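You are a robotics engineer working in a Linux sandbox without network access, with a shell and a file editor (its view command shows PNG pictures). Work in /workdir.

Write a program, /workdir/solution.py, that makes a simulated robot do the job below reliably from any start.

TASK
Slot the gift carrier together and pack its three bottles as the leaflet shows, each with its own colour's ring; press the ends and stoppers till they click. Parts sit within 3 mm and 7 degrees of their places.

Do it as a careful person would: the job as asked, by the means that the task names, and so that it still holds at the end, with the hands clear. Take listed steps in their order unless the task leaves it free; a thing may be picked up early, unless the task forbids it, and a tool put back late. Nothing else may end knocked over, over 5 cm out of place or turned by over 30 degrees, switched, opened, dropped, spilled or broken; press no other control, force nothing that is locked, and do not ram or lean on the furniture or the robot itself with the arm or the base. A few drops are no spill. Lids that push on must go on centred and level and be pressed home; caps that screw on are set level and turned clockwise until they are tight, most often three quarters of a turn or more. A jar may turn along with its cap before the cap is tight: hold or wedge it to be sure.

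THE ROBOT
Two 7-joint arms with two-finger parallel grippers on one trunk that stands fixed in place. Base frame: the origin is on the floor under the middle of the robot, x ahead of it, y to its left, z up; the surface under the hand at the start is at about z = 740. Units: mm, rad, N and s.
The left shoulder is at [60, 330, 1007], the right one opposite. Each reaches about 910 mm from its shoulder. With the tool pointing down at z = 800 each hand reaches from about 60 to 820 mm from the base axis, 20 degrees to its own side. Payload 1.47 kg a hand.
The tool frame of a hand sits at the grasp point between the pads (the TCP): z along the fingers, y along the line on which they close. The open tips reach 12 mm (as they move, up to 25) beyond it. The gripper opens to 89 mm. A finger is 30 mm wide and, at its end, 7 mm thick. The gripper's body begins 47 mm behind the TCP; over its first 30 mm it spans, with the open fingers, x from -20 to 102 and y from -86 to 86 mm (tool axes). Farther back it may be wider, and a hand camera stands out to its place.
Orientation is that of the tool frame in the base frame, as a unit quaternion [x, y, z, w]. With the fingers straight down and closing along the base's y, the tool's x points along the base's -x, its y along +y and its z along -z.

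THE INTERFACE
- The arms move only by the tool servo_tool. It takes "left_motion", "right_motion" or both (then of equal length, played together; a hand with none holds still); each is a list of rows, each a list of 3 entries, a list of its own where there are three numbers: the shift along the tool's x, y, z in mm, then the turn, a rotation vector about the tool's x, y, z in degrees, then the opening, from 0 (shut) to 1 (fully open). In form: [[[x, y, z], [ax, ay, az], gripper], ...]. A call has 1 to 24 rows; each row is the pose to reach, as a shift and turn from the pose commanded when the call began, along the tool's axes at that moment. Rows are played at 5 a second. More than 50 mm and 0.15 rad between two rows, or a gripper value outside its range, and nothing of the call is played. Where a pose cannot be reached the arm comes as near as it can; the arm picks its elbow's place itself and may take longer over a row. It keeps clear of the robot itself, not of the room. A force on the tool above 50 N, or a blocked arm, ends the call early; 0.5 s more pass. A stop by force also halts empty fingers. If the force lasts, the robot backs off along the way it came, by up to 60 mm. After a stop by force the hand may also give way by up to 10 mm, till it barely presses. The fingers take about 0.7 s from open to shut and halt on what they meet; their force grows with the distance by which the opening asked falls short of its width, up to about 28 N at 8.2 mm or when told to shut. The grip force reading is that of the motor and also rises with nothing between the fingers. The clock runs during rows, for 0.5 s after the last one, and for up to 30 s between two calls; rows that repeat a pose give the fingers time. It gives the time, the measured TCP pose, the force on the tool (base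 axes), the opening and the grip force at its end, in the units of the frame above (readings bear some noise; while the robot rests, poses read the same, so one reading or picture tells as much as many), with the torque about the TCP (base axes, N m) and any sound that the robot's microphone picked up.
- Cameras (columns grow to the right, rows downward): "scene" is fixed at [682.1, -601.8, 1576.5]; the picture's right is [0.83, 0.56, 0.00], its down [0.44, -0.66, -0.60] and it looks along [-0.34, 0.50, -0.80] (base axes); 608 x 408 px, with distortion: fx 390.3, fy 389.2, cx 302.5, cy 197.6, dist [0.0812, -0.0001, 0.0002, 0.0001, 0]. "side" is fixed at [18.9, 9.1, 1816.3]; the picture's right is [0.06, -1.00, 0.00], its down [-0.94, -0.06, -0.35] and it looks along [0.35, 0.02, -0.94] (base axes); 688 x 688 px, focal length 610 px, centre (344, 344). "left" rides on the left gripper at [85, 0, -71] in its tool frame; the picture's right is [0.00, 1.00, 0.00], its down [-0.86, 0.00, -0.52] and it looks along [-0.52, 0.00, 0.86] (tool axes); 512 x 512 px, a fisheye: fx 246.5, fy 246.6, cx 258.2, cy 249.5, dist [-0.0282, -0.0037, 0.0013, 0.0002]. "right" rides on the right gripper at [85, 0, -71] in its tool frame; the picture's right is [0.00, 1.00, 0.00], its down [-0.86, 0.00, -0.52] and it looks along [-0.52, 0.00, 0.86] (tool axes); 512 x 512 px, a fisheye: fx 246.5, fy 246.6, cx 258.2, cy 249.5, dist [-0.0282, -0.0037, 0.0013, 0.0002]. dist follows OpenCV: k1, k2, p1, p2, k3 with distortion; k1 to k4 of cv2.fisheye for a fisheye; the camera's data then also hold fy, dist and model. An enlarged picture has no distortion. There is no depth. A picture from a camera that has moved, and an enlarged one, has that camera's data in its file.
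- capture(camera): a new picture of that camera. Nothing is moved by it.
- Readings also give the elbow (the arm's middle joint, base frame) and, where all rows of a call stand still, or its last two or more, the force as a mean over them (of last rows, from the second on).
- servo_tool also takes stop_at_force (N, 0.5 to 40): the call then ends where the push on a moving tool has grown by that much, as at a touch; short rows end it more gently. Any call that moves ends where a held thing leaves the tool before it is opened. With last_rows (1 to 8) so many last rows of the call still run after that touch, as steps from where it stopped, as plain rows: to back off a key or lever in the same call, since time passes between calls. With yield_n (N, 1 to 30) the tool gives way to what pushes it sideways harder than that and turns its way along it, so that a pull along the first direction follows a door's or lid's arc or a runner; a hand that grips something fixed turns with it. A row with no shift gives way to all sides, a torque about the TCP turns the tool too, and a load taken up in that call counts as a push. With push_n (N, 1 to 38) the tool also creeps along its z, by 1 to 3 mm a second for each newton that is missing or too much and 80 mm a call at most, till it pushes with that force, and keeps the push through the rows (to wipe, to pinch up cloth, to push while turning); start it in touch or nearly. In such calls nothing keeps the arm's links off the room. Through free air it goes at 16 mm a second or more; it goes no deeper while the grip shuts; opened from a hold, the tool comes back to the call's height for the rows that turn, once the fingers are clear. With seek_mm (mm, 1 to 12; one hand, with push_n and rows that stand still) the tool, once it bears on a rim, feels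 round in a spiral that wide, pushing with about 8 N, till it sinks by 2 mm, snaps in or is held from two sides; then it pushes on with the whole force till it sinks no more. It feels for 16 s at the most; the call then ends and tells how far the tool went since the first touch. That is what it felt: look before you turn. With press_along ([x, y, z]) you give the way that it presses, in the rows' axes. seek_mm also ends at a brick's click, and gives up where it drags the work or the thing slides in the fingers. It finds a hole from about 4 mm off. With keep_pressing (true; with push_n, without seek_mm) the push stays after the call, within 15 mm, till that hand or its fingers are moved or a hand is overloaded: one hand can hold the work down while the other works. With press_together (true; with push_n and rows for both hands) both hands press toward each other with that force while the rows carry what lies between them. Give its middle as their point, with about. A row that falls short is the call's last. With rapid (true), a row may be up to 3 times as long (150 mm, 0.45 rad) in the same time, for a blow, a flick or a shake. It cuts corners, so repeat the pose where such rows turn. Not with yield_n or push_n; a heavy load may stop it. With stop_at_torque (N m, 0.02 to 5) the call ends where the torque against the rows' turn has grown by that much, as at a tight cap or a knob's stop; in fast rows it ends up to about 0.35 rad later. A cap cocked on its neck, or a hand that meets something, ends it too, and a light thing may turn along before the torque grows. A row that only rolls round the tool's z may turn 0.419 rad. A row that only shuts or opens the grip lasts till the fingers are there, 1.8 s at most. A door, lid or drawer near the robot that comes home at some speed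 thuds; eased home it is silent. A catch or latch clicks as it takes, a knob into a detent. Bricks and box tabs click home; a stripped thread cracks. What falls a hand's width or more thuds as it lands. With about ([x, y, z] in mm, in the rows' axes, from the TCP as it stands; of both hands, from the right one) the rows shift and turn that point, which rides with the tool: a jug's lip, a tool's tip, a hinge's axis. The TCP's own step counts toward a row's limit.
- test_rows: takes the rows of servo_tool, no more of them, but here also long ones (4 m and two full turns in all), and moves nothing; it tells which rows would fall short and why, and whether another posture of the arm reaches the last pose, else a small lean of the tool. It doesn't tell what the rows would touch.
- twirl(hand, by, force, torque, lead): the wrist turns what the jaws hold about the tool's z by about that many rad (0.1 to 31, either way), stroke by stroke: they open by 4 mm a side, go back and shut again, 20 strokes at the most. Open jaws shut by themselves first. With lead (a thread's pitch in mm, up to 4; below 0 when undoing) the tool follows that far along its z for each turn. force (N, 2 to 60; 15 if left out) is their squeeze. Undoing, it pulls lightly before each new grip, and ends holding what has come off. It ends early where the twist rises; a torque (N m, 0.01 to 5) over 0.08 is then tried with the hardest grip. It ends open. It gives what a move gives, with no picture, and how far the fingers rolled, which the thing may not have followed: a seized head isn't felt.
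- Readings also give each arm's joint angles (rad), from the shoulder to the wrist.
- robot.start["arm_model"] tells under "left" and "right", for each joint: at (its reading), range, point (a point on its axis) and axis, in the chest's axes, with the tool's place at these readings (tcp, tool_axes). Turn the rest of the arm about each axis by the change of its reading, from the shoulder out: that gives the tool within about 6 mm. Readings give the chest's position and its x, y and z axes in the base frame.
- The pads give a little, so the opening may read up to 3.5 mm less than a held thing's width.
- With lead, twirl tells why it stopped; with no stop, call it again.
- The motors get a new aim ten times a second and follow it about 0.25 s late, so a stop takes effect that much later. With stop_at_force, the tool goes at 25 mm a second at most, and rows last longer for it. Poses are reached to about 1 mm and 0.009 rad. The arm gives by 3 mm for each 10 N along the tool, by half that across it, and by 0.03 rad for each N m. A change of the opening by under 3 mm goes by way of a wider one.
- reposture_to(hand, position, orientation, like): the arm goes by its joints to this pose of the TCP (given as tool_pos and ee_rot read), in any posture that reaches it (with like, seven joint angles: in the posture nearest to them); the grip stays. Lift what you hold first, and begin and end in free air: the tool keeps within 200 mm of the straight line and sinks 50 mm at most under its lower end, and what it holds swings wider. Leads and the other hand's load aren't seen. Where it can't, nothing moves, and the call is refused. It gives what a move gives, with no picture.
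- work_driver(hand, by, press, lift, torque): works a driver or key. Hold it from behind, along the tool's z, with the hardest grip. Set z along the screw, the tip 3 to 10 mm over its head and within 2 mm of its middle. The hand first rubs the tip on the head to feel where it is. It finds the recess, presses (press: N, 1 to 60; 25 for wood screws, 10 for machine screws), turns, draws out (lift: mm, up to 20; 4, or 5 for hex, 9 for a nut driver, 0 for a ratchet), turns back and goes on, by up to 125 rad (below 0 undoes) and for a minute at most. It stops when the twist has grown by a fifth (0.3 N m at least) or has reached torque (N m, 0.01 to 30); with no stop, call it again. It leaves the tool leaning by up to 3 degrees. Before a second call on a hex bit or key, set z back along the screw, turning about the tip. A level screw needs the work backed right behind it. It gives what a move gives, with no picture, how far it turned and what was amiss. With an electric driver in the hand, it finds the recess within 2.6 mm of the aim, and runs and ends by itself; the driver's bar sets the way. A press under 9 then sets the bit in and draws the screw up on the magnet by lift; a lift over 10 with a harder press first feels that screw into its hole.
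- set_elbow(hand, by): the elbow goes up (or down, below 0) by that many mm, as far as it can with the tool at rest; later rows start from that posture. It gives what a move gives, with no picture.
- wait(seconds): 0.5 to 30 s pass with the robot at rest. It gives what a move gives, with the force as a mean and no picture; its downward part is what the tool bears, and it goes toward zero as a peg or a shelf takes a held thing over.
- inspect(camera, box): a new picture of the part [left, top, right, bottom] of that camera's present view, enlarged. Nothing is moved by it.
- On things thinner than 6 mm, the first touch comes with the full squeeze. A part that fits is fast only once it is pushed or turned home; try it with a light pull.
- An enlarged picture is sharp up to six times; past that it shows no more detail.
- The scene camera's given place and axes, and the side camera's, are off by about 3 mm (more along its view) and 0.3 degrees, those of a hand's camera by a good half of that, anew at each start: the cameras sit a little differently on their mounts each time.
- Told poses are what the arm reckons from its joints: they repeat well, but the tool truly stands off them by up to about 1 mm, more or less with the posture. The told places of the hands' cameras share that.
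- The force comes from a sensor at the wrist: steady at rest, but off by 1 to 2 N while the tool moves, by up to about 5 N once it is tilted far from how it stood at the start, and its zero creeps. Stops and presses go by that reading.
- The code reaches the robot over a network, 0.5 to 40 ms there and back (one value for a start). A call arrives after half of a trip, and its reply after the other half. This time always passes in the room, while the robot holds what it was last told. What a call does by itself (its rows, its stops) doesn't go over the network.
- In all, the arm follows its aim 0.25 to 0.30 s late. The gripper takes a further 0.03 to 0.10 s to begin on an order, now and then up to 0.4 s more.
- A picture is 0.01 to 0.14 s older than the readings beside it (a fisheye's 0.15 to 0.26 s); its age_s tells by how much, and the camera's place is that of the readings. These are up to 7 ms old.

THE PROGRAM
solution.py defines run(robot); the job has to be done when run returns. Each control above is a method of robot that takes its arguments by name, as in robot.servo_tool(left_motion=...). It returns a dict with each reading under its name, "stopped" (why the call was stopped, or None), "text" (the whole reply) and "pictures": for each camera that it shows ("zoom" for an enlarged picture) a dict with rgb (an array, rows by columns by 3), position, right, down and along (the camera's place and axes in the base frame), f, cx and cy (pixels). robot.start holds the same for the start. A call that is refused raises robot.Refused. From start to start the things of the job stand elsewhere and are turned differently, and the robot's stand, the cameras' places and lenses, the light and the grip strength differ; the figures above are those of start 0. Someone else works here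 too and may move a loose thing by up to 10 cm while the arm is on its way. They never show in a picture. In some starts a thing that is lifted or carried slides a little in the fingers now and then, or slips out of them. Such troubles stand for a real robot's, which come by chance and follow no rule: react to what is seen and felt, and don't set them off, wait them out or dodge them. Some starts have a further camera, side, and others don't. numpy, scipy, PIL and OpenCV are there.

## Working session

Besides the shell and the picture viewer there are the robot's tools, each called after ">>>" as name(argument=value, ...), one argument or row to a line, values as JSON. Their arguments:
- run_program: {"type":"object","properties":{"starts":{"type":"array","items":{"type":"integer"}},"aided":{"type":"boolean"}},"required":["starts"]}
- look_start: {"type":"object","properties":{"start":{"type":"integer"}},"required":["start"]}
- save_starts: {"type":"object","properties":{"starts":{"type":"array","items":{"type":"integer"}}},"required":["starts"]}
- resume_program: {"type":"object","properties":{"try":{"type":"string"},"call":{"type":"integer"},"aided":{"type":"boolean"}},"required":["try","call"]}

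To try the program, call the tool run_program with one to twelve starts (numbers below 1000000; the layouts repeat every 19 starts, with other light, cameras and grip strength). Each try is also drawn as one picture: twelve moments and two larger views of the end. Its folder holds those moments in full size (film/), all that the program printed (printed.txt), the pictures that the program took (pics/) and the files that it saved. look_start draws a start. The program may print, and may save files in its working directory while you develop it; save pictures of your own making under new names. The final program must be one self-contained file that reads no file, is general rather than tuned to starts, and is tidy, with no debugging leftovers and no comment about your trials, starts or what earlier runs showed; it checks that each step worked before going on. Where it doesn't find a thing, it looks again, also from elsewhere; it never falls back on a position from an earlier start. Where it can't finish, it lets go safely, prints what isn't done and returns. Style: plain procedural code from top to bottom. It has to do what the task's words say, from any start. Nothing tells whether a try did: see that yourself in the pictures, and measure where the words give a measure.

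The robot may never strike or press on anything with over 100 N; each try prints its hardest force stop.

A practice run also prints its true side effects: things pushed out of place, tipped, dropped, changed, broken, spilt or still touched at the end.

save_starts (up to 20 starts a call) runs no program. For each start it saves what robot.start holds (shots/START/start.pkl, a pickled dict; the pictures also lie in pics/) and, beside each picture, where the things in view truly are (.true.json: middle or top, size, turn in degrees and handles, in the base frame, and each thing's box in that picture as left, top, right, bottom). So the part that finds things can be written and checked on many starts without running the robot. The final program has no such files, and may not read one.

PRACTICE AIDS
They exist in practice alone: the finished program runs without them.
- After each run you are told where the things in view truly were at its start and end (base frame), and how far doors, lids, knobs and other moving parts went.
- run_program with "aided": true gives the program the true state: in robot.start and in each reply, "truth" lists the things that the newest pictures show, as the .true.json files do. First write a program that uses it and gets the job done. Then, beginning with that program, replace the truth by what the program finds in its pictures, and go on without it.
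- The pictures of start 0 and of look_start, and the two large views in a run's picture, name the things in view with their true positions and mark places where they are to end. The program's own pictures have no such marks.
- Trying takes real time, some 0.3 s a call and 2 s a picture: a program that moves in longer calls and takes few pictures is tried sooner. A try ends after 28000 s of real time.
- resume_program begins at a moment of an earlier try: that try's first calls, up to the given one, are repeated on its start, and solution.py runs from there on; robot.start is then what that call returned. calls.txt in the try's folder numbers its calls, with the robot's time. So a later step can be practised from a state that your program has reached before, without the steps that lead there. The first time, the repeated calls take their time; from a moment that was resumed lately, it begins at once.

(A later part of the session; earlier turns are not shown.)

```bash
cd /workdir && cat src/f_work.py
```

```text
# ---------------------------------------------------------------- keeping track

def built_parts(cell):
    return of_kind(cell["things"], "floor") + [thing for thing in cell["things"] if thing["state"] == "set"]


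def forget(cell, thing):
    cell["things"][:] = [other for other in cell["things"] if other is not thing]


def sighted(cell, group, views, spread, least=0.6, frame=None):
    """Measures the group, if the views show it near where it is believed to be."""
    before = [thing["pose"] for thing in group]
    met = measure(group, views, cell["things"], spread, frame)
    share = max(colour_share(thing, views, cell["things"]) for thing in group)
    log(f'   see v{views[-1]["n"]}', group[0]["kind"], len(group), f'met {met:.2f} share {share:.2f}', at(group[0]), untwist(inverse(before[0]) @ group[0]["pose"]).round(1), told(cell, group[0]))  #dev
    shot(cell, views[-1])  #dev
    if met > least and (share > 0.3 or met > 0.85):
        return True
    for thing, pose in zip(group, before):
        thing["pose"] = pose
    return False


def sight_thing(cell, thing, views, spread, least=0.6):
    """Measures a single thing; one that has fallen, leans or is held up may be askew as well."""
    kind = thing["kind"]
    if fallen(thing) or thing["pose"][2, 2] < 0.998:
        rolling = 1 + 3 * (kind in ("peg", "stopper")) * np.eye(6)[5]
        return sighted(cell, [thing], views, spread * ASKEW * rolling, least - 0.15, shift(*middle_of(thing)[0]))
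    askew = 1.0 if thing["state"] == "shown" else 0.1
    turning = askew, askew + 0.2 * (kind == "bar"), 0.05 if kind in ROUND else spread / 2
    return sighted(cell, [thing], views, (spread, spread, 1.0, *turning), least - 0.2 * face_down(thing))


def in_sight(cell, thing, views):
    shown = sum(len(edge_samples(thing, view, cell["things"])) for view in views)
    return shown > max(40, 0.25 * len(SHAPES[thing["kind"]]["edges"]))


def find_again(cell, thing, guesses=()):
    """Looks for a thing that is not where it was, and for any near it that have gone too; True if all are found."""
    x, y, _ = middle_of(thing)[0]
    forget(cell, thing)
    find_carrier(cell)
    cell["unseen"] = 900.0
    views = look_down_at(cell, max(x, 435) + 75, y + 60) + look_down_at(cell, min(x, 590) - 15, y - 60)
    for other in [other for other in cell["things"] if other["kind"] in GRIPS and other["state"] == "loose"]:
        if np.linalg.norm(middle_of(other)[0][:2] - [x, y]) < 170 and in_sight(cell, other, views):
            if not sight_thing(cell, other, views, 2.5, 0.4):
                forget(cell, other)
    for guess in (new_thing(thing["kind"], thing["colour"], pose) for pose in guesses):
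        if in_sight(cell, guess, views) and sighted(cell, [guess], views, (1.5, 1.5, 2.5, 0.3, 0.3, 0.6), 0.7):
            cell["things"].append(guess)
            break
    found = search_table(cell, views, lost=True)
    cell.update(unseen=TABLE, rearranged=True)
    return found


def find_carrier(cell):
    """Looks for the floor, and what stands on it, round about where it was; gives the views if it is found."""
    parts = built_parts(cell)
    before, others = parts[0]["pose"], [thing for thing in cell["things"] if thing["state"] == "loose"]
    x, y, _ = before[:3, 3]
    cell["unseen"] = 965.0
    views = look_down_at(cell, x + 30, y + 90) + look_down_at(cell, x + 30, y - 90)
    cell["unseen"] = TABLE
    places = search(views, "floor", "dark", [x - 140, x + 140, y - 140, y + 140], [TABLE], np.arange(0, 180, 3), 6)
    trials = []
    for pose in [before] + [pose for _, pose in places]:
        pose = standing(*pose[:3, 3], yaw_of(before) + wrap(yaw_of(pose) - yaw_of(before), 180))
        group = [dict(part, pose=pose @ inverse(before) @ part["pose"]) for part in parts]
        rest = [thing for thing in others if thing is not parts[0]]
        trials.append((measure(group, views, rest + group, (4, 4, 0.5, 0.1, 0.1, 2)), group))
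    met, group = max(trials, key=lambda trial: trial[0])
    log('  CARRIER', np.array([t[0] for t in trials]), at(group[0]))  #dev
    if met > 0.45:
        cell["rearranged"] |= np.linalg.norm((group[0]["pose"] - before)[:2, 3]) > 6
        for part, seen in zip(parts, group):
            part["pose"] = seen["pose"]
    return views if met > 0.45 else []


def sight_carrier(cell, view, spread):
    parts = built_parts(cell)
    floor = parts[0]["pose"]
    levelled = standing(*floor[:2, 3], (floor[2, 3] + TABLE) / 2, yaw_of(floor)) @ inverse(floor)
    for part in parts:
        part["pose"] = levelled @ part["pose"]
    return sighted(cell, parts, [view], (spread, spread, 0.5, 0.1, 0.1, spread / 2), 0.45)


def seen_in_seat(cell, part, views):
    """False if the views show the part's seat, but not the part in it."""
    pose = part["pose"]
    there = not in_sight(cell, part, views) or sighted(cell, [part], views, (0.6, 0.6, 0.6, 0.2, 0.2, 0.2), 0.3)
    part["pose"] = pose
    return there


# How far a held thing may have sunk; its spread sideways, downward and in its swing; how likely that is.
SLIDES = ((0, 0.6, 0.6, 0.4, 0.05), (0, 3.0, 3.0, 5.0, -0.02), (7, 0.6, 5.0, 3.0, 0.0), (19, 0.6, 5.0, 3.0, -0.02),
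          (-7, 1.0, 4.0, 3.0, -0.03))


def sight_held(cell, hand, view):
    """Measures how the held thing sits in the fingers; it may have slid or swung between them."""
    thing, trials = cell["held"][hand], []
    frame, edge_on = view["tool"] @ shift(z=10), thing["kind"] == "end" and not fallen(thing)
    for sunk, aside, down, swing, bonus in SLIDES[:2] if edge_on else SLIDES:
        thing["pose"] = shift(z=-sunk) @ view["tool"] @ inverse(thing["grip"])
        met = measure([thing], [view], cell["things"], (aside, 0.3, 0.3 if edge_on else down, 0.3, swing, 0.3), frame)
        trials.append((met + bonus, thing["pose"]))
    met, pose = max(trials, key=lambda trial: trial[0])
    log(f'   held v{view["n"]}', thing["kind"], np.array([t[0] for t in trials]), untwist(inverse(frame) @ pose @ thing["grip"] @ shift(z=10)).round(1), told(cell, dict(thing, pose=pose)))  #dev
    if met > 0.4:
        thing["grip"] = inverse(pose) @ view["tool"]
    follow_hand(cell, hand)
    shot(cell, view)  #dev


# ---------------------------------------------------------------- taking and letting go

def height_over_tips(thing, tool, width):
    tips = carry(tool, list(product((-8, 8), (-width / 2, width / 2), [finger_reach(width)])))
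    return outline_of(thing)[:, 2].max() - tips[:, 2].min()


def let_go(cell, hand, state, aside=np.zeros(3)):
    """Opens the fingers a little and draws them up off the thing."""
    thing = cell["held"][hand]
    cell["held"][hand], thing["state"] = None, state
    set_fingers(cell, hand, thing["width"] + (5.5 if thing["kind"] == "divider" else 7))
    clear = shift(z=height_over_tips(thing, cell["aim"][hand], thing["width"]) + 14) @ cell["aim"][hand]
    move(cell, hand, clear, clear, shift(*aside) @ clear, stride=12.0, rest=0)


def shut_on(cell, thing, plan, above):
    """Lowers the open fingers round the thing and shuts them; True if it is between them, else they go up again."""
    hand, width, pose = plan["hand"], plan["width"], thing["pose"] @ turn(z=plan["turn"])
    goal, thin = pose @ plan["grip"], lying_plate(thing)
    if move(cell, hand, above @ goal, goal @ shift(z=-3 * thin), stride=8.0, stop_at_force=7):
        if thin:
            move(cell, hand, goal @ shift(z=3), stride=1.5, stop_at_force=2.5)
        set_fingers(cell, hand, (width - 14) * thin)
        if holds_width(cell, hand, width):
            slack = untwist(inverse(goal) @ tool_pose(cell, hand)) * [1, 0, 1, 0, 1, 0]
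            cell["held"][hand], cell["clicked"] = thing, False
            thing.update(state="held", width=width, grip=plan["grip"] @ twist(slack), rested=pose)
            return True
    set_fingers(cell, hand, plan["opening"])
    move(cell, hand, above @ goal)
    return False


def grasp(cell, thing, plan):
    """Looks at the thing twice on the way down and shuts the fingers on it; True if it is between them."""
    hand, width, hold = plan["hand"], plan["width"], turn(z=plan["turn"]) @ plan["grip"]
    up = -(thing["pose"] @ hold)[:3, 2] if lying_plate(thing) else up_of(thing)
    above = shift(*up * (height_over_tips(thing, thing["pose"] @ hold, width) + 16))
    cell["opening"][hand] = plan["opening"]
    if not travel(cell, hand, above @ thing["pose"] @ hold, descend=False):
        return False
    views, there, long = [], True, thing["kind"] == "bar"
    for radius, spread in ((100, 2.5), (35 if thing["kind"] in ROUND else 60, 1.2)):
        if there and (not views or move(cell, hand, above @ thing["pose"] @ hold, rest=2)):
            spot = carry(thing["pose"] @ hold, (0, 0, finger_reach(width)))
            ends = [spot + above[:3, 3], [*spot[:2], outline_of(thing)[:, 2].min()]]
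            views.append(look(cell, hand, outline_of(thing) if long else np.r_[around(spot, radius), ends]))
            there = sight_thing(cell, thing, views, spread)
    if there and len(views) == 2 and measure([thing], views[1:], cell["things"], [0.1] * 6) > 0.45 + 0.3 * long:
        settle(thing, cell["things"], 0.5)
        if shut_on(cell, thing, plan, above):
            return True
    if thing["state"] == "loose":
        find_again(cell, thing)
    return False


def hand_over(cell, thing, plan):
    """The helper takes the fallen thing from above and shows it upright; True once the other hand has it."""
    first, helper, taken = plan["helper"], plan["helper"]["hand"], False
    if not (pick(cell, thing, first) and fly(cell, helper, first["ready"])):
        return False
    if move(cell, helper, first["shown"], rest=3) and still_held(cell, helper):
        in_the_way, rested = new_thing("hand", None, tool_pose(cell, helper)), thing["rested"]
        cell["things"].append(in_the_way)
        thing["state"], cell["parked"][helper] = "shown", True
        taken = grasp(cell, thing, plan)
        if taken:
            cell["held"][helper] = None
            set_fingers(cell, helper, first["width"] + 9)
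            move(cell, helper, cell["aim"][helper] @ shift(z=-70), stride=12.0)
        else:
            park(cell, plan["hand"])
        forget(cell, in_the_way)
        thing.update(state="held", rested=rested)
        cell["parked"][helper] = False
    move(cell, helper, first["ready"])
    if taken:
        park(cell, helper)
    return taken and still_held(cell, plan["hand"])


def pick(cell, thing, plan):
    """Takes the thing up as planned; True if the plan's hand holds it."""
    if "helper" in plan:
        return hand_over(cell, thing, plan)
    if not grasp(cell, thing, plan):
        return False
    move(cell, plan["hand"], shift(*28 * up_of(thing)) @ cell["aim"][plan["hand"]], stride=5.0, stop_at_force=20)
    devheld(cell, plan["hand"])  #dev
    return still_held(cell, plan["hand"])


def take_from_front(cell, hand, ring):
    """Takes a ring that the other hand holds out toward this one; True if the fingers have it."""
    plan = dict(holds_for("ring")[0], hand=hand, turn=0, opening=cell["opening"][hand])
    pose = cell["aim"][hand] @ inverse(plan["grip"])
    pose[:3, 3] = carry(ring["pose"], 12 * UP)
    upright = new_thing("ring", ring["colour"], pose)
    forget(cell, ring)
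    taken = (sighted(cell, [upright], [look(cell, hand, outline_of(upright))], (2.5, 2.5, 1.5, 0.4, 0.4, 0.05), 0.45)
             and shut_on(cell, upright, plan, shift(*25 * pose[:3, 2])))
    upright["rested"] = ring["rested"]
    cell["things"].append(upright if taken else ring)
    return taken


def turn_over(cell, ring, plan):
    """Passes a ring that lies face down from one hand to the other, front to front, so that its colour is on top."""
    giver, taker = plan["hand"], HANDS[plan["hand"] == "left"]
    giving, taking = plan["swings"][giver], plan["swings"][taker]
    if not (pick(cell, ring, plan) and fly(cell, giver, giving[0])):
        return
    cell["parked"][giver], cell["opening"][taker] = True, 64.0
    if move(cell, giver, *giving, giving[-1] @ shift(z=70)) and travel(cell, taker, taking[0]):
        if move(cell, taker, *taking, rest=3) and still_held(cell, giver) and take_from_front(cell, taker, ring):
            cell["held"][giver] = None
            set_fingers(cell, giver, 60.0)
        move(cell, taker, *taking[::-1], stride=15.0)
    move(cell, giver, *giving[::-1], stride=15.0)
    cell["parked"][giver] = False
    park(cell, taker if cell["held"][giver] else giver)


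# ---------------------------------------------------------------- fitting parts
# For each kind: how far above its seat it meets a rim, the force that seats it, and its mouth.
# A mouth is the play along and across it, the force that counts as a touch, and the depth that shows it is in.

FITS = {"end": (11.0, 16.0, (1.8, 0.6, 4.0, 2.8)), "side": (50.0, 11.0, (2.2, 2.2, 7.0, 6.0)),
        "divider": (40.0, 10.0, (2.2, 2.2, 6.0, 6.0)), "bottle": (69.5, 8.0, (1.8, 1.8, 4.0, 7.0)),
        "ring": (42.0, 3.0, (1.8, 1.8, 3.0, 6.0)), "stopper": (12.0, 16.0, (1.3, 1.3, 4.0, 2.8)),
        "peg": (16.0, 4.0, (1.0, 1.0, 3.0, 2.8))}
CLICKING = ("end", "stopper")


def feel_in(cell, hand, touch, tip, axes, mouth, tries, pushes=1):
    """Tries the likeliest spots for an opening until the tip goes in.

    At the tool pose touch, the tip (tool frame) is believed to be at the opening's rim.
    The axes are two directions across the opening and the way in. A tip that is partly in may get further pushes.
    """
    slack, (force, depth) = np.array(mouth[:2]), mouth[2:]
    offsets = np.stack(np.meshgrid(*[np.arange(-20, 21) / 4] * 2, indexing="ij"), -1)
    square = (offsets ** 2).sum(2)
    belief = np.exp(-square / 2 / 0.6 ** 2) + 0.04 * np.exp(-square / 2 / 1.8 ** 2)
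    middle, early = carry(touch, tip), 0
    for _ in range(tries):
        wanted = offsets.reshape(-1, 2)[gaussian_filter(belief, slack * 3, mode="constant").argmax()]
        move(cell, hand, shift(*np.r_[wanted, -3] @ axes) @ touch, stride=12.0)
        for _ in range(3):
            miss = wanted - axes[:2] @ (carry(tool_pose(cell, hand), tip) - middle)
            if (np.abs(miss) < np.maximum(0.3, slack * 0.4)).all():
                break
            move(cell, hand, shift(*miss @ axes[:2]) @ cell["aim"][hand])
        reached = np.r_[wanted, -3]
        for _ in range(pushes):
            way = shift(*(depth + 2.2 - reached[2]) * axes[2])
            move(cell, hand, way @ cell["aim"][hand], stride=2.0, stop_at_force=force)
            reached = axes @ (carry(tool_pose(cell, hand), tip) - middle)
            log('   feel', wanted, reached)  #dev
            if not 1.5 < reached[2] < depth:
                break
        if reached[2] > depth or cell["clicked"] or not still_held(cell, hand):
            return still_held(cell, hand)
        move(cell, hand, shift(*-(reached[2] + 3) * axes[2]) @ cell["aim"][hand], rest=0)
        early += reached[2] < -2.2
        if early > 1:
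            break
        belief *= 1 - 0.9 * np.clip(0.5 + (slack - np.abs(offsets - reached[:2])) / 0.8, 0, 1).prod(2)
    return False


def coax(cell, hand, down, force):
    """Works a part that has caught further in, with a steady push and a little swaying and rocking."""
    aim = cell["aim"][hand]
    poses = [aim @ shift(force / 5 * np.sin(angle), force / 8 * np.cos(angle)) @ turn(y=1.5 * np.sin(angle / 2))
             for angle in np.arange(1, 17) * np.pi / 2]
    play(cell, hand, poses + [aim] * 3, push_n=force, press_along=(down @ aim[:3, :3]).tolist())


def height_over(thing, home):
    return home[:3, 2] @ (thing["pose"] - home)[:3, 3]


def press_home(cell, hand, home, drop):
    """Takes a part that has entered its seat the rest of the way, but for the drop; True once it is there."""
    thing, down = cell["held"][hand], -home[:3, 2]
    kind, force = thing["kind"], FITS[thing["kind"]][1]
    way = height_over(thing, home) + (-drop if drop else 2.5 + force / 3)
    move(cell, hand, shift(*way * down) @ cell["aim"][hand], stride=4.0, stop_at_force=force)
    log('   home?', round(height_over(thing, home), 1), cell["clicked"])  #dev
    for force in (10, 14) if kind in ("side", "divider", "bottle") else ():
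        if height_over(thing, home) > 2.5 and still_held(cell, hand):
            coax(cell, hand, down, force)
            log('   COAXED', round(height_over(thing, home), 1))  #dev
    return cell["clicked"] or height_over(thing, home) < (1.5 if kind in CLICKING else drop + 2.2 if drop else 9.0)


def feel_length(cell, hand, ground):
    """Taps the held end on the ground, given as its pose there, to learn how far it has slid in the fingers."""
    end = cell["held"][hand]
    if move(cell, hand, shift(*(ground - end["pose"])[:2, 3]) @ cell["aim"][hand], stop_at_force=5):
        if not move(cell, hand, shift(z=-15) @ ground @ end["grip"], stride=3.0, stop_at_force=4):
            slid = outline_of(end)[:, 2].min() - ground[2, 3]
            log('   SLID', round(slid, 1))  #dev
            if abs(slid) > 1.5 and still_held(cell, hand):
                end["grip"] = shift(z=slid) @ end["grip"]
    move(cell, hand, shift(z=7) @ cell["aim"][hand])


def fit_part(cell, hand, anchor, seat, drop):
    """Lowers the held part into its seat on the anchor; True once it is time to let go."""
    thing = cell["held"][hand]
    height, _, mouth = FITS[thing["kind"]]
    for lead in (0.0, 0.0, 1.4, -1.4):
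        if thing["kind"] == "end":
            feel_length(cell, hand, anchor["pose"] @ shift(-14 * np.sign(seat[0, 3]), 0, height) @ seat)
        ready = anchor["pose"] @ seat @ shift(z=height + 7) @ thing["grip"]
        if not move(cell, hand, ready, stride=5.0, rest=2, stop_at_force=6):
            move(cell, hand, shift(z=7) @ cell["aim"][hand], rest=2)
        rim = around(carry(anchor["pose"] @ seat, height * UP), 65 if anchor["kind"] == "floor" else 30)
        view = look(cell, hand, np.r_[rim, outline_of(thing)])
        if not sight_carrier(cell, view, 1.0) and not sight_carrier(cell, look(cell, hand), 3.0):
            break
        if anchor["kind"] == "bottle":
            sighted(cell, [anchor], [view], (0.7, 0.7, 0.4, 0.5, 0.5, 0.05))
        if anchor["kind"] == "bar" and not sighted(cell, [anchor], [view], (1.0, 0.6, 0.5, 0.1, 0.2, 0.3), 0.5):
            break
        sight_held(cell, hand, view)
        home = anchor["pose"] @ seat
        tip, axes = inverse(thing["grip"])[:3, 3], (home[:3, :3] * [1, 1, -1]).T
        if feel_in(cell, hand, home @ shift(lead, 0, height) @ thing["grip"], tip, axes, mouth, 5):
            if press_home(cell, hand, home, drop):
                return True
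            move(cell, hand, shift(z=4) @ cell["aim"][hand])
            way_out = shift(z=height + 7 - height_over(thing, home)) @ cell["aim"][hand]
            if not move(cell, hand, way_out, stride=4.0, stop_at_force=3) and still_held(cell, hand):
                log('   STUCK')  #dev
                press_home(cell, hand, home, drop)
                return True
        if not still_held(cell, hand):
            break
    return False


def anchor_for(cell, kind, seat):
    """The part on which one of this kind is seated."""
    parts = of_kind(built_parts(cell), {"ring": "bottle", "stopper": "bottle", "peg": "bar"}.get(kind, "floor"))
    return min(parts, key=lambda part: abs(part["seat"][0, 3] - seat[0, 3]))


# ---------------------------------------------------------------- threading the bar
# Held by its middle, the bar goes half-way through the near end and is left to wedge in the hole.
# Then it is taken between the ends, close to its tip, and goes through the far end.

def tipping(home, out, share=1.0):
    """How a bar that sticks out that far turns about the near hole when it is let go."""
    hole = home @ shift(94.5 * np.sign(out), 0, 6)
    angle = np.interp(abs(out), [30, 31, 70, 92, 97], [0, -4, -5, -6.2, 6.2])
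    return hole @ turn(y=share * angle * np.sign(out)) @ inverse(hole)


def feel_for_hole(cell, hand, home, out):
    """Feels the held bar into the hole whose rim its tip meets when it sticks out that far."""
    grip, tail = cell["held"][hand]["grip"], np.sign(out)
    axes = np.array([home[:3, 1], home[:3, 2], -tail * home[:3, 0]])
    tip = carry(inverse(grip), (-120 * tail, 0, 6))
    return feel_in(cell, hand, home @ shift(out) @ grip, tip, axes, (1.8, 0.5, 3.0, 4.5), 8, 4)


def slide_bar(cell, hand, home, out):
    """Slides the held bar along till it sticks out that far; True if it does."""
    bar = cell["held"][hand]
    for _ in range(3):
        to_go = out - sticks_out(bar, home)
        if abs(to_go) > 0.3 and still_held(cell, hand):
            move(cell, hand, shift(*to_go * home[:3, 0]) @ cell["aim"][hand], stride=5.0, stop_at_force=4.5)
    return abs(out - sticks_out(bar, home)) < 2 and still_held(cell, hand)


def start_bar(cell, hand, seat, tail):
    """Looks at the carrier and the held bar, and feels its tip into the near end; True once it is in."""
    bar, floor = cell["held"][hand], of_kind(cell["things"], "floor")[0]
    for _ in range(3):
        if not fly(cell, hand, floor["pose"] @ seat @ shift(90 * tail, 0, 50) @ bar["grip"]):
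            break
        view = look(cell, hand)
        if not sight_carrier(cell, view, 2.5):
            break
        sight_held(cell, hand, view)
        home = floor["pose"] @ seat
        if not fly(cell, hand, home @ shift(BAR_CLEAR * tail) @ bar["grip"]):
            break
        sight_held(cell, hand, look(cell, hand))
        if still_held(cell, hand) and feel_for_hole(cell, hand, home, 219 * tail):
            return True
        if not slide_bar(cell, hand, home, BAR_CLEAR * tail):
            break
    return False


def advance_bar(cell, hand, home):
    """Slides the held bar half-way in, or from there on till it is centred, and lets go of it."""
    bar = cell["held"][hand]
    out = sticks_out(bar, home)
    tail, through = np.sign(out), abs(out) < 25
    if 25 <= abs(out) <= BAR_HALFWAY + 4:
        through = slide_bar(cell, hand, home, 35 * tail) and feel_for_hole(cell, hand, home, 30 * tail)
    slide_bar(cell, hand, home, 0.0 if through else BAR_HALFWAY * tail)
    out = sticks_out(bar, home)
    log('   bar out', round(out, 1), through)  #dev
    if still_held(cell, hand):
        move(cell, hand, tipping(home, out, 0.75) @ cell["aim"][hand], stop_at_force=5)
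    let_go(cell, hand, "set")
    bar["pose"] = tipping(home, out) @ home @ shift(out)


def sight_threaded(cell, bar, seat, views, least):
    """Measures how far the bar sticks out of the holes; True if the views show it in them."""
    home, trials = of_kind(cell["things"], "floor")[0]["pose"] @ seat, []
    believed = sticks_out(bar, home)
    for out in believed + np.arange(-30, 31, 6):
        bar["pose"], free = tipping(home, out) @ home @ shift(out), abs(out) > 30
        hole = bar["pose"] @ shift(94.5 * np.sign(out) - out, 0, 6)
        met = measure([bar], views, cell["things"], (2.0, 0.3, 0.3, 0.2, 0.05 + 0.15 * free, 0.1 + 1.5 * free), hole)
        trials.append((met - abs(out - believed) / 400, bar["pose"]))
    met, pose = max(trials, key=lambda trial: trial[0])
    bar["pose"] = pose if met > least else trials[5][1]
    log(f'   threaded v{views[-1]["n"]}', np.array([t[0] for t in trials]), at(bar), told(cell, bar)); shot(cell, views[-1])  #dev
    return met > least


def fit_bar(cell, hand, seat, tail):
    """Threads the held bar through both ends; True once it has been let go and is seen to lie centred."""
    bar, floor, above = cell["held"][hand], of_kind(cell["things"], "floor")[0], shift(z=42)
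    if not start_bar(cell, hand, seat, tail):
        return False
    bar["seat"] = seat
    for patience in np.linspace(0.6, 2.0, 7):
        if cell["held"][hand]:
            advance_bar(cell, hand, floor["pose"] @ seat)
        plan = plan_regrip(cell, bar, floor["pose"] @ seat)
        if not plan:
            break
        log('  REGRIP', brief(plan))  #dev
        hand, cell["opening"][plan["hand"]] = plan["hand"], plan["opening"]
        if not travel(cell, hand, above @ bar["pose"] @ plan["grip"]):
            continue
        view = look(cell, hand)
        if not (sight_carrier(cell, view, 1.0) and sight_threaded(cell, bar, seat, [view], 0.78)):
            if sight_threaded(cell, bar, seat, find_carrier(cell) or [view], 0.6):
                continue
            find_again(cell, bar)
            break
        home = floor["pose"] @ seat
        out = sticks_out(bar, home)
        log('   bar seen out', round(out, 2))  #dev
        if abs(out) < patience:
            return True
        if shut_on(cell, bar, plan, above):
            move(cell, hand, inverse(tipping(home, out)) @ cell["aim"][hand], stop_at_force=6)
    if cell["held"][hand]:
        advance_bar(cell, hand, floor["pose"] @ seat)
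    return False
```

```bash
cd /workdir && cat src/g_job.py; cat dev/t41.py; cat dev/x6.py
```

```text
# ---------------------------------------------------------------- making room

def tips_below(thing, seat):
    """How far the fingertips reach below the held thing when it is turned as at the seat."""
    seated = dict(thing, pose=seat)
    return max(0.0, height_over_tips(seated, seat @ thing["grip"], thing["width"]) - np.ptp(outline_of(seated)[:, 2]))


def put_down(cell, hand, seat):
    """Sets the held thing down at the seat, by touch, and looks whether it stays there; True if it is let go."""
    thing = cell["held"][hand]
    above = shift(z=35 + tips_below(thing, seat)) @ seat @ thing["grip"]
    if not (fly(cell, hand, above, descend=False) and move(cell, hand, above, stride=5.0, rest=2, stop_at_force=8)):
        return False
    sight_held(cell, hand, look(cell, hand, outline_of(thing)))
    tip, axes = inverse(thing["grip"])[:3, 3], (turn(z=yaw_of(seat))[:3, :3] * [1, 1, -1]).T
    fall = tips_below(thing, seat)
    if not feel_in(cell, hand, shift(z=11 + fall) @ seat @ thing["grip"], tip, axes, (2.0, 0.6, 4.0, 2.8), 8):
        return False
    height = thing["pose"][2, 3] - seat[2, 3] - fall
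    move(cell, hand, shift(z=-height - 3) @ cell["aim"][hand], stride=1.0, stop_at_force=2.5)
    let_go(cell, hand, "loose")
    thing["pose"] = shift(*(thing["pose"] - seat)[:2, 3]) @ seat
    if not sight_thing(cell, thing, [look(cell, hand, outline_of(thing))], 2.0):
        find_again(cell, thing)
    return True


def free_hand(cell, hand, guesses=()):
    """Sets what the hand holds down where it was, or on a free spot; looks for it if it has slipped out."""
    thing = cell["held"][hand]
    if still_held(cell, hand):
        maps, fingers = room_maps(cell), hand_points(thing["width"] + 7)
        seats = free_spots(cell, thing, of_kind(cell["things"], "floor"))
        seats.insert(3 * (thing["kind"] == "bar"), thing["rested"])
        tools = [shift(z=4 + tips_below(thing, seat)) @ seat @ thing["grip"] for seat in seats]
        seats = [seat for seat, tool in zip(seats, tools) if station_cost(maps, hand, tool, fingers) < np.inf]
        for seat in seats[:4]:
            if still_held(cell, hand) and put_down(cell, hand, seat):
                return
    if not still_held(cell, hand):
        cell["held"][hand] = None
        move(cell, hand, shift(z=40) @ cell["aim"][hand], stride=8.0, stop_at_force=10)
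        find_again(cell, thing, [thing["rested"], *guesses])


def set_aside(cell, thing, later=None, floors=()):
    """Moves a thing to a free spot, from which it can go to its place in the later world if one is given.

    False if there is no way to try it.
    """
    drops = [0.0, 8.0, 16.0] if lying_plate(thing) else [0.0]
    spots = free_spots(cell, thing, list(floors) + of_kind(cell["things"], "floor")) if can_take(cell, thing) else []
    for spot in spots:
        plan = plan_move(cell, thing, {"pose": spot, "gate": (35 + drops[-1]) * spot[2, :3], "drops": drops})
        if plan and later:
            moved = dict(thing, pose=spot)
            others = [other for other in later[0]["things"] if other.get("real", other) is not thing]
            plan = plan_move(dict(later[0], things=others + [moved]), moved, later[1]) and plan
        if plan:
            log('ASIDE', thing["kind"], at(thing), spot[:3, 3], brief(plan))  #dev
            if pick(cell, thing, plan):
                put_down(cell, plan["hand"], plan["seat"])
            return True
    return False


def free_ways(cell, thing, things, lengths):
    """Ways along the thing's axes on which it could slide among the things."""
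    maps = room_maps(dict(cell, things=things), [thing])
    for length, angle in product(lengths, range(0, 360, 90)):
        way = turn(z=yaw_of(thing["pose"]) + angle)[:3, 0] * length
        if all(room_on_ground(cell, maps, thing["kind"], shift(*way * part) @ thing["pose"]) >= 0
               for part in spaced(0.15, 1, 6 / length)):
            yield way


def push(cell, thing, plan):
    """Pushes a low thing along with the fingertips; True if it is found after that."""
    hand, cell["opening"][hand], start, way = plan
    log('PUSH', thing["kind"], at(thing), way, hand, start[:3, 3], start[:3, 2])  #dev
    before, high, force = middle_of(thing)[0], shift(z=90), 16 if thing["kind"] == "floor" else 7
    if not travel(cell, hand, high @ start):
        return False
    if sight_thing(cell, thing, [look(cell, hand, outline_of(thing))], 2.5):
        start = shift(*(middle_of(thing)[0] - before)[:2]) @ start
        if move(cell, hand, shift(z=25) @ start, start, stride=8.0, stop_at_force=5):
            move(cell, hand, shift(*way + 7 * unit(way)) @ start, stride=4.0, stop_at_force=force)
            thing["pose"] = shift(*(cell["aim"][hand] - start)[:3, 3] * [1, 1, 0] - 7 * unit(way)) @ thing["pose"]
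        back = shift(*-5 * unit(way)) @ cell["aim"][hand]
        move(cell, hand, back, back, high @ back, stride=8.0, rest=2)
        view = look(cell, hand, outline_of(thing))
        if thing["pose"][2, 2] > 0.998 and sighted(cell, [thing], [view], (5, 5, 0.5, 0.1, 0.1, 4)):
            return True
    return find_carrier(cell) if thing["kind"] == "floor" else find_again(cell, thing)


def push_free(cell, thing):
    """Pushes a low thing that the fingers cannot get round out into the open."""
    plan = (fallen(thing) or thing["kind"] not in ("end", "bottle")) and plan_freeing(cell, thing)
    log('FREEING', thing["kind"], at(thing), bool(plan))  #dev
    if plan:
        push(cell, thing, plan)


def move_floor(cell):
    """Pushes the floor to where every part can be fitted, after clearing the way."""
    floor = of_kind(cell["things"], "floor")[0]
    fixed = [thing for thing in cell["things"] if thing["kind"] not in GRIPS]
    loose = [thing for thing in cell["things"] if thing["kind"] in GRIPS]
    options = []
    for way in free_ways(cell, floor, fixed, (30, 55, 90)):
        sweep = [dict(floor, pose=shift(*way * part) @ floor["pose"]) for part in (0.3, 0.65, 1)]
        blockers = [thing for thing in loose
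                    if min(distance_to_carrier(stage, outline_of(thing)) for stage in sweep) < 12]
        cost = np.linalg.norm(sweep[-1]["pose"][:2, 3] - [470, 20]) + 40 * len(blockers)
        options.append((cost, way, sweep, blockers))
    for _, way, sweep, blockers in sorted(options, key=lambda option: option[0])[:6]:
        rest = [thing for thing in cell["things"] if not any(thing is other for other in blockers + [floor])]
        snags = rehearse(dict(cell, things=rest + sweep[-1:]))
        plan = plan_push(dict(cell, things=rest + [floor]), floor, way)
        if plan and all(can_place(world, thing["kind"], place) for world, thing, place in snags):
            return set_aside(cell, blockers[0], floors=sweep) if blockers else push(cell, floor, plan)
    return False


def make_room(cell):
    """Moves one thing that would be in the way later on, or out of reach by then; False if there is none."""
    floor = of_kind(cell["things"], "floor")[0]
    loose = sorted((thing for thing in cell["things"] if thing["kind"] in GRIPS and thing["state"] == "loose"),
                   key=lambda thing: distance_to_carrier(floor, outline_of(thing)))
    if loose and distance_to_carrier(floor, outline_of(loose[0])) < 1.5:
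        if not set_aside(cell, loose[0]):
            push_free(cell, loose[0])
        return True
    for world, thing, place in rehearse(cell):
        log('SNAG', thing["kind"], at(thing))  #dev
        if not can_place(world, thing["kind"], place):
            for blocker in loose[:4]:
                rest = [other for other in world["things"] if other["real"] is not blocker or other["state"] == "set"]
                if can_place(dict(world, things=rest), thing["kind"], place):
                    set_aside(cell, blocker)
                    return True
            return len(built_parts(cell)) == 1 and move_floor(cell)
        elif not can_take(world, thing):
            thing = thing["real"]
            if can_take(cell, thing):
                set_aside(cell, thing, (world, place))
                return True
            for blocker in sorted(loose, key=lambda other: np.linalg.norm((other["pose"] - thing["pose"])[:2, 3]))[1:4]:
                if can_take(dict(cell, things=[other for other in cell["things"] if other is not blocker]), thing):
                    set_aside(cell, blocker)
                    return True
    return False


def make_handy(cell, thing, place):
    """Brings a thing that cannot go to its place in one grip to where it can."""
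    plan = face_down(thing) and plan_turning(cell, thing)
    if plan:
        log('TURN', at(thing), brief(plan), plan["swings"]["left"][0][2, 3])  #dev
        turn_over(cell, thing, plan)
        return
    if thing["kind"] == "bar" and not fallen(thing) and not can_take(cell, thing):
        rest = [other for other in cell["things"] if other is not thing]
        for way in free_ways(cell, thing, rest, (40, 60, 85, 115)):
            short = dict(thing, pose=shift(*way - 8 * unit(way)) @ thing["pose"])
            plan = plan_push(cell, thing, way)
            if plan and can_take(dict(cell, things=rest), short):
                push(cell, thing, plan)
                return
    if not set_aside(cell, thing, (cell, place)):
        push_free(cell, thing)


# ---------------------------------------------------------------- the job

def bring_and_fit(cell, hand, plan, seat, gate):
    """Takes the held part to the carrier, fits it and lets go; seat and gate are poses on the floor."""
    thing, floor = cell["held"][hand], of_kind(cell["things"], "floor")[0]
    anchor = anchor_for(cell, thing["kind"], seat)
    if thing["kind"] == "bar":
        return fit_bar(cell, hand, seat, np.sign((inverse(seat) @ gate)[0, 3]))
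    done = (fly(cell, hand, floor["pose"] @ gate @ thing["grip"], descend=False)
            and sight_carrier(cell, look(cell, hand, outline_of(floor)), 2.5)
            and move(cell, hand, floor["pose"] @ gate @ thing["grip"])
            and fit_part(cell, hand, anchor, inverse(anchor["seat"]) @ seat, plan["drop"]))
    if done:
        let_go(cell, hand, "set", floor["pose"][:3, :3] @ (gate - seat)[:3, 3] * [1, 1, 0])
        thing.update(seat=seat, pose=anchor["pose"] @ inverse(anchor["seat"]) @ seat)
    return done


def stays_in_seat(cell, hand, part):
    """Looks at a part that has been let go; where it seems not to be in its seat, looks again from two sides."""
    move(cell, hand, shift(z=40) @ cell["aim"][hand], rest=2)
    view = look(cell, hand, np.r_[outline_of(part), around(middle_of(part)[0], 60)])
    log('   CHECK', in_sight(cell, part, [view]))  #dev
    if sight_carrier(cell, view, 1.0) and seen_in_seat(cell, part, [view]):
        return True
    return seen_in_seat(cell, part, find_carrier(cell))


def try_step(cell, kind, colour, seat):
    """Fetches a part of that kind and colour and fits it at its seat on the floor; True once it is there."""
    plan, thing = plan_step(cell, kind, colour, seat)
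    floor = of_kind(cell["things"], "floor")[0]
    if not plan or face_down(thing):
        make_handy(cell, thing, place_on_carrier(cell["things"], kind, seat))
        return False
    log('STEP', colour, kind, seat[:2, 3], brief(plan), round(time.time() - T0))  #dev
    turned, gate = (inverse(floor["pose"]) @ plan[name] for name in ("seat", "gate"))
    hand = plan["hand"]
    cell["tried"].append(plan)
    if not pick(cell, thing, plan):
        return False
    if not bring_and_fit(cell, hand, plan, turned, gate):
        if cell["held"][hand]:
            free_hand(cell, hand, [floor["pose"] @ turned])
    elif cell["clicked"] or kind == "bar" or stays_in_seat(cell, hand, thing):
        return True
    else:
        find_again(cell, thing)
    if not any(cell["held"].values()):
        find_carrier(cell)
    for other in of_kind(cell["things"], kind, colour):
        offset = outline_of(other) - outline_of(dict(other, pose=floor["pose"] @ turned))
        if other["state"] == "loose" and kind not in CLICKING and np.abs(offset).max() < 2.5:
            other.update(state="set", seat=turned)
            return True
    return False


def build(cell):
    """Works through the steps; gives up on one that fails again and again, or whose part is nowhere."""
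    failures = 0
    while cell["steps"] and failures < 8 and not any(cell["held"].values()):
        kind, colour, seat = cell["steps"][0]
        if not any(thing["state"] == "loose" for thing in of_kind(cell["things"], kind, colour)):
            failures += 4
            search_table(cell, [], kind, lost=True)
        elif cell["rearranged"]:
            cell["rearranged"] = cell["clearings"] < 12 and make_room(cell)
            cell["clearings"] += cell["rearranged"]
        elif try_step(cell, kind, colour, seat):
            failures, cell["tried"], cell["steps"] = 0, [], cell["steps"][1:]
        else:
            failures += 1
        for hand in HANDS:
            if cell["held"][hand]:
                free_hand(cell, hand)


def faults_of_carrier(cell):
    """Looks the carrier over; gives the parts that are not seen in their places, not even from right beside them."""
    views = find_carrier(cell)
    floor, *parts = built_parts(cell)
    faults = [part for part in parts if not views or not seen_in_seat(cell, part, views)]
    for aside in (130, -130):
        if faults:
            views = look_down_at(cell, *carry(floor["pose"], (faults[0]["seat"][0, 3], aside, 0))[:2])
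            faults = [part for part in faults if not (in_sight(cell, part, views) and seen_in_seat(cell, part, views))]
            log('FAULTS', [name_of(part) for part in faults])  #dev
    return faults


def leave(cell):
    """Lowers whatever is still in a hand where it came from, lets go, and takes the hands away."""
    for hand in HANDS:
        thing = cell["held"][hand]
        if thing:
            fly(cell, hand, shift(*(thing["rested"] - thing["pose"])[:2, 3]) @ cell["aim"][hand], descend=False)
            fall = outline_of(thing)[:, 2].min() - TABLE
            move(cell, hand, shift(z=-fall) @ cell["aim"][hand], stride=5.0, stop_at_force=3)
            let_go(cell, hand, "loose")
        park(cell, hand)


def run(robot):
    cell = new_cell(robot)
    try:
        survey(cell)
        for floor in of_kind(cell["things"], "floor"):
            floor["pose"] = floor["pose"] @ turn(z=180 * (floor["pose"][1, 0] < 0))
            build(cell)
        for part in [] if cell["steps"] else faults_of_carrier(cell):
            print("Not seen in its place:", name_of(part))
    except (robot.Refused, ValueError, IndexError) as trouble:
        print("Cannot go on:", trouble)
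        import traceback; log('EXC', traceback.format_exc())  #dev
    if cell["steps"]:
        print("Not done:", ", ".join(name_of({"kind": kind, "colour": colour}) for kind, colour, _ in cell["steps"]))
    leave(cell)
    log('END', time.time() - T0)  #dev
import sys; sys.path.insert(0,'/workdir/dev')
from t14 import *
def at(t): return f"{middle_of(t)[0].round()} lean {np.degrees(np.arccos(t['pose'][2,2])):.0f} low {outline_of(t)[:,2].min():.0f}"
dv.at=at; dv.log=print; ims=[]
for a in sys.argv[1:]:
    r,i=a.split(':'); f=pickle.load(open(f'/workdir/runs/{r}/finds.pkl','rb'))[int(i)]; V=load(r,f); k=f['kind']; t0=time.time()
    T=find_kind(V,k,f['colour'],f['area'],f['things'],f['count'],True,0.3*(len(V)>12)); print(a,len(V),f"{time.time()-t0:.1f}s",[(np.round(u['centre']).tolist(),u['tilt']) for u in f['truth']])
    for t in T:
        v=max(V,key=lambda v:len(edge_samples(t,v,f['things'])))
        o=overlay(v,[t],f['things']); c=np.clip((project(v,middle_of(t)[0][None])[0]*2).astype(int),200,824); ims.append(o[c[1]-200:c[1]+200,c[0]-200:c[0]+200])
if ims: cv2.imwrite('v/a.png',np.hstack(ims)[:,:,::-1])
# forced drops in the real flow (first six steps only)
_bring = bring_and_fit; _steps = carrier_steps; DROPS = {}
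def carrier_steps(): return _steps()[:NSTEPS]
def bring_and_fit(cell, hand, plan, seat, gate):
    n = NSTEPS - len(cell['steps']); thing = cell['held'][hand]
    rng = np.random.default_rng(int(abs(cell['robot'].start['left_tool_pos'][0]) * 10) + n)
    if n in WHICH and n not in DROPS:
        DROPS[n] = 1
        goal = of_kind(cell["things"], "floor")[0]["pose"] @ gate @ thing["grip"]
        maps = room_maps(cell); roll = OUTWARD[hand] * np.degrees(cell["reply"][hand + "_joint angles"][6])
        poses = route(maps, hand, cell["aim"][hand], goal, riding_points(cell, hand), roll)
        if poses:
            P = along_path(cell["aim"][hand], poses[:1], 35.0) + along_path(poses[0], poses[1:], 40.0)
            k = max(2, int(rng.uniform(0.15, 1.0) * len(P)))
            P = P[:k]
            if len(P) > 3: play(cell, hand, P[:-3])
            rows = P[-3:] + P[-1:] * 2
            back = inverse(cell["aim"][hand]); w = (thing["width"] + 8) / WIDEST
            R = [[six[:3].tolist(), six[3:].tolist(), 0.0 if i < 1 else w] for i, six in enumerate(untwist(back @ p) for p in rows)]
            r = call(cell, "servo_tool", **{hand + "_motion": R}); cell["aim"][hand] = tool_pose(cell, hand); follow_hand(cell, hand)
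            set_fingers(cell, hand, 30.0); set_fingers(cell, hand, 0.0)
            log('DROPPED', thing["kind"], k, tool_pose(cell, hand)[:3, 3].round(0))
            return False
    return _bring(cell, hand, plan, seat, gate)
NSTEPS = 6; WHICH = [2, 4, 5]
```

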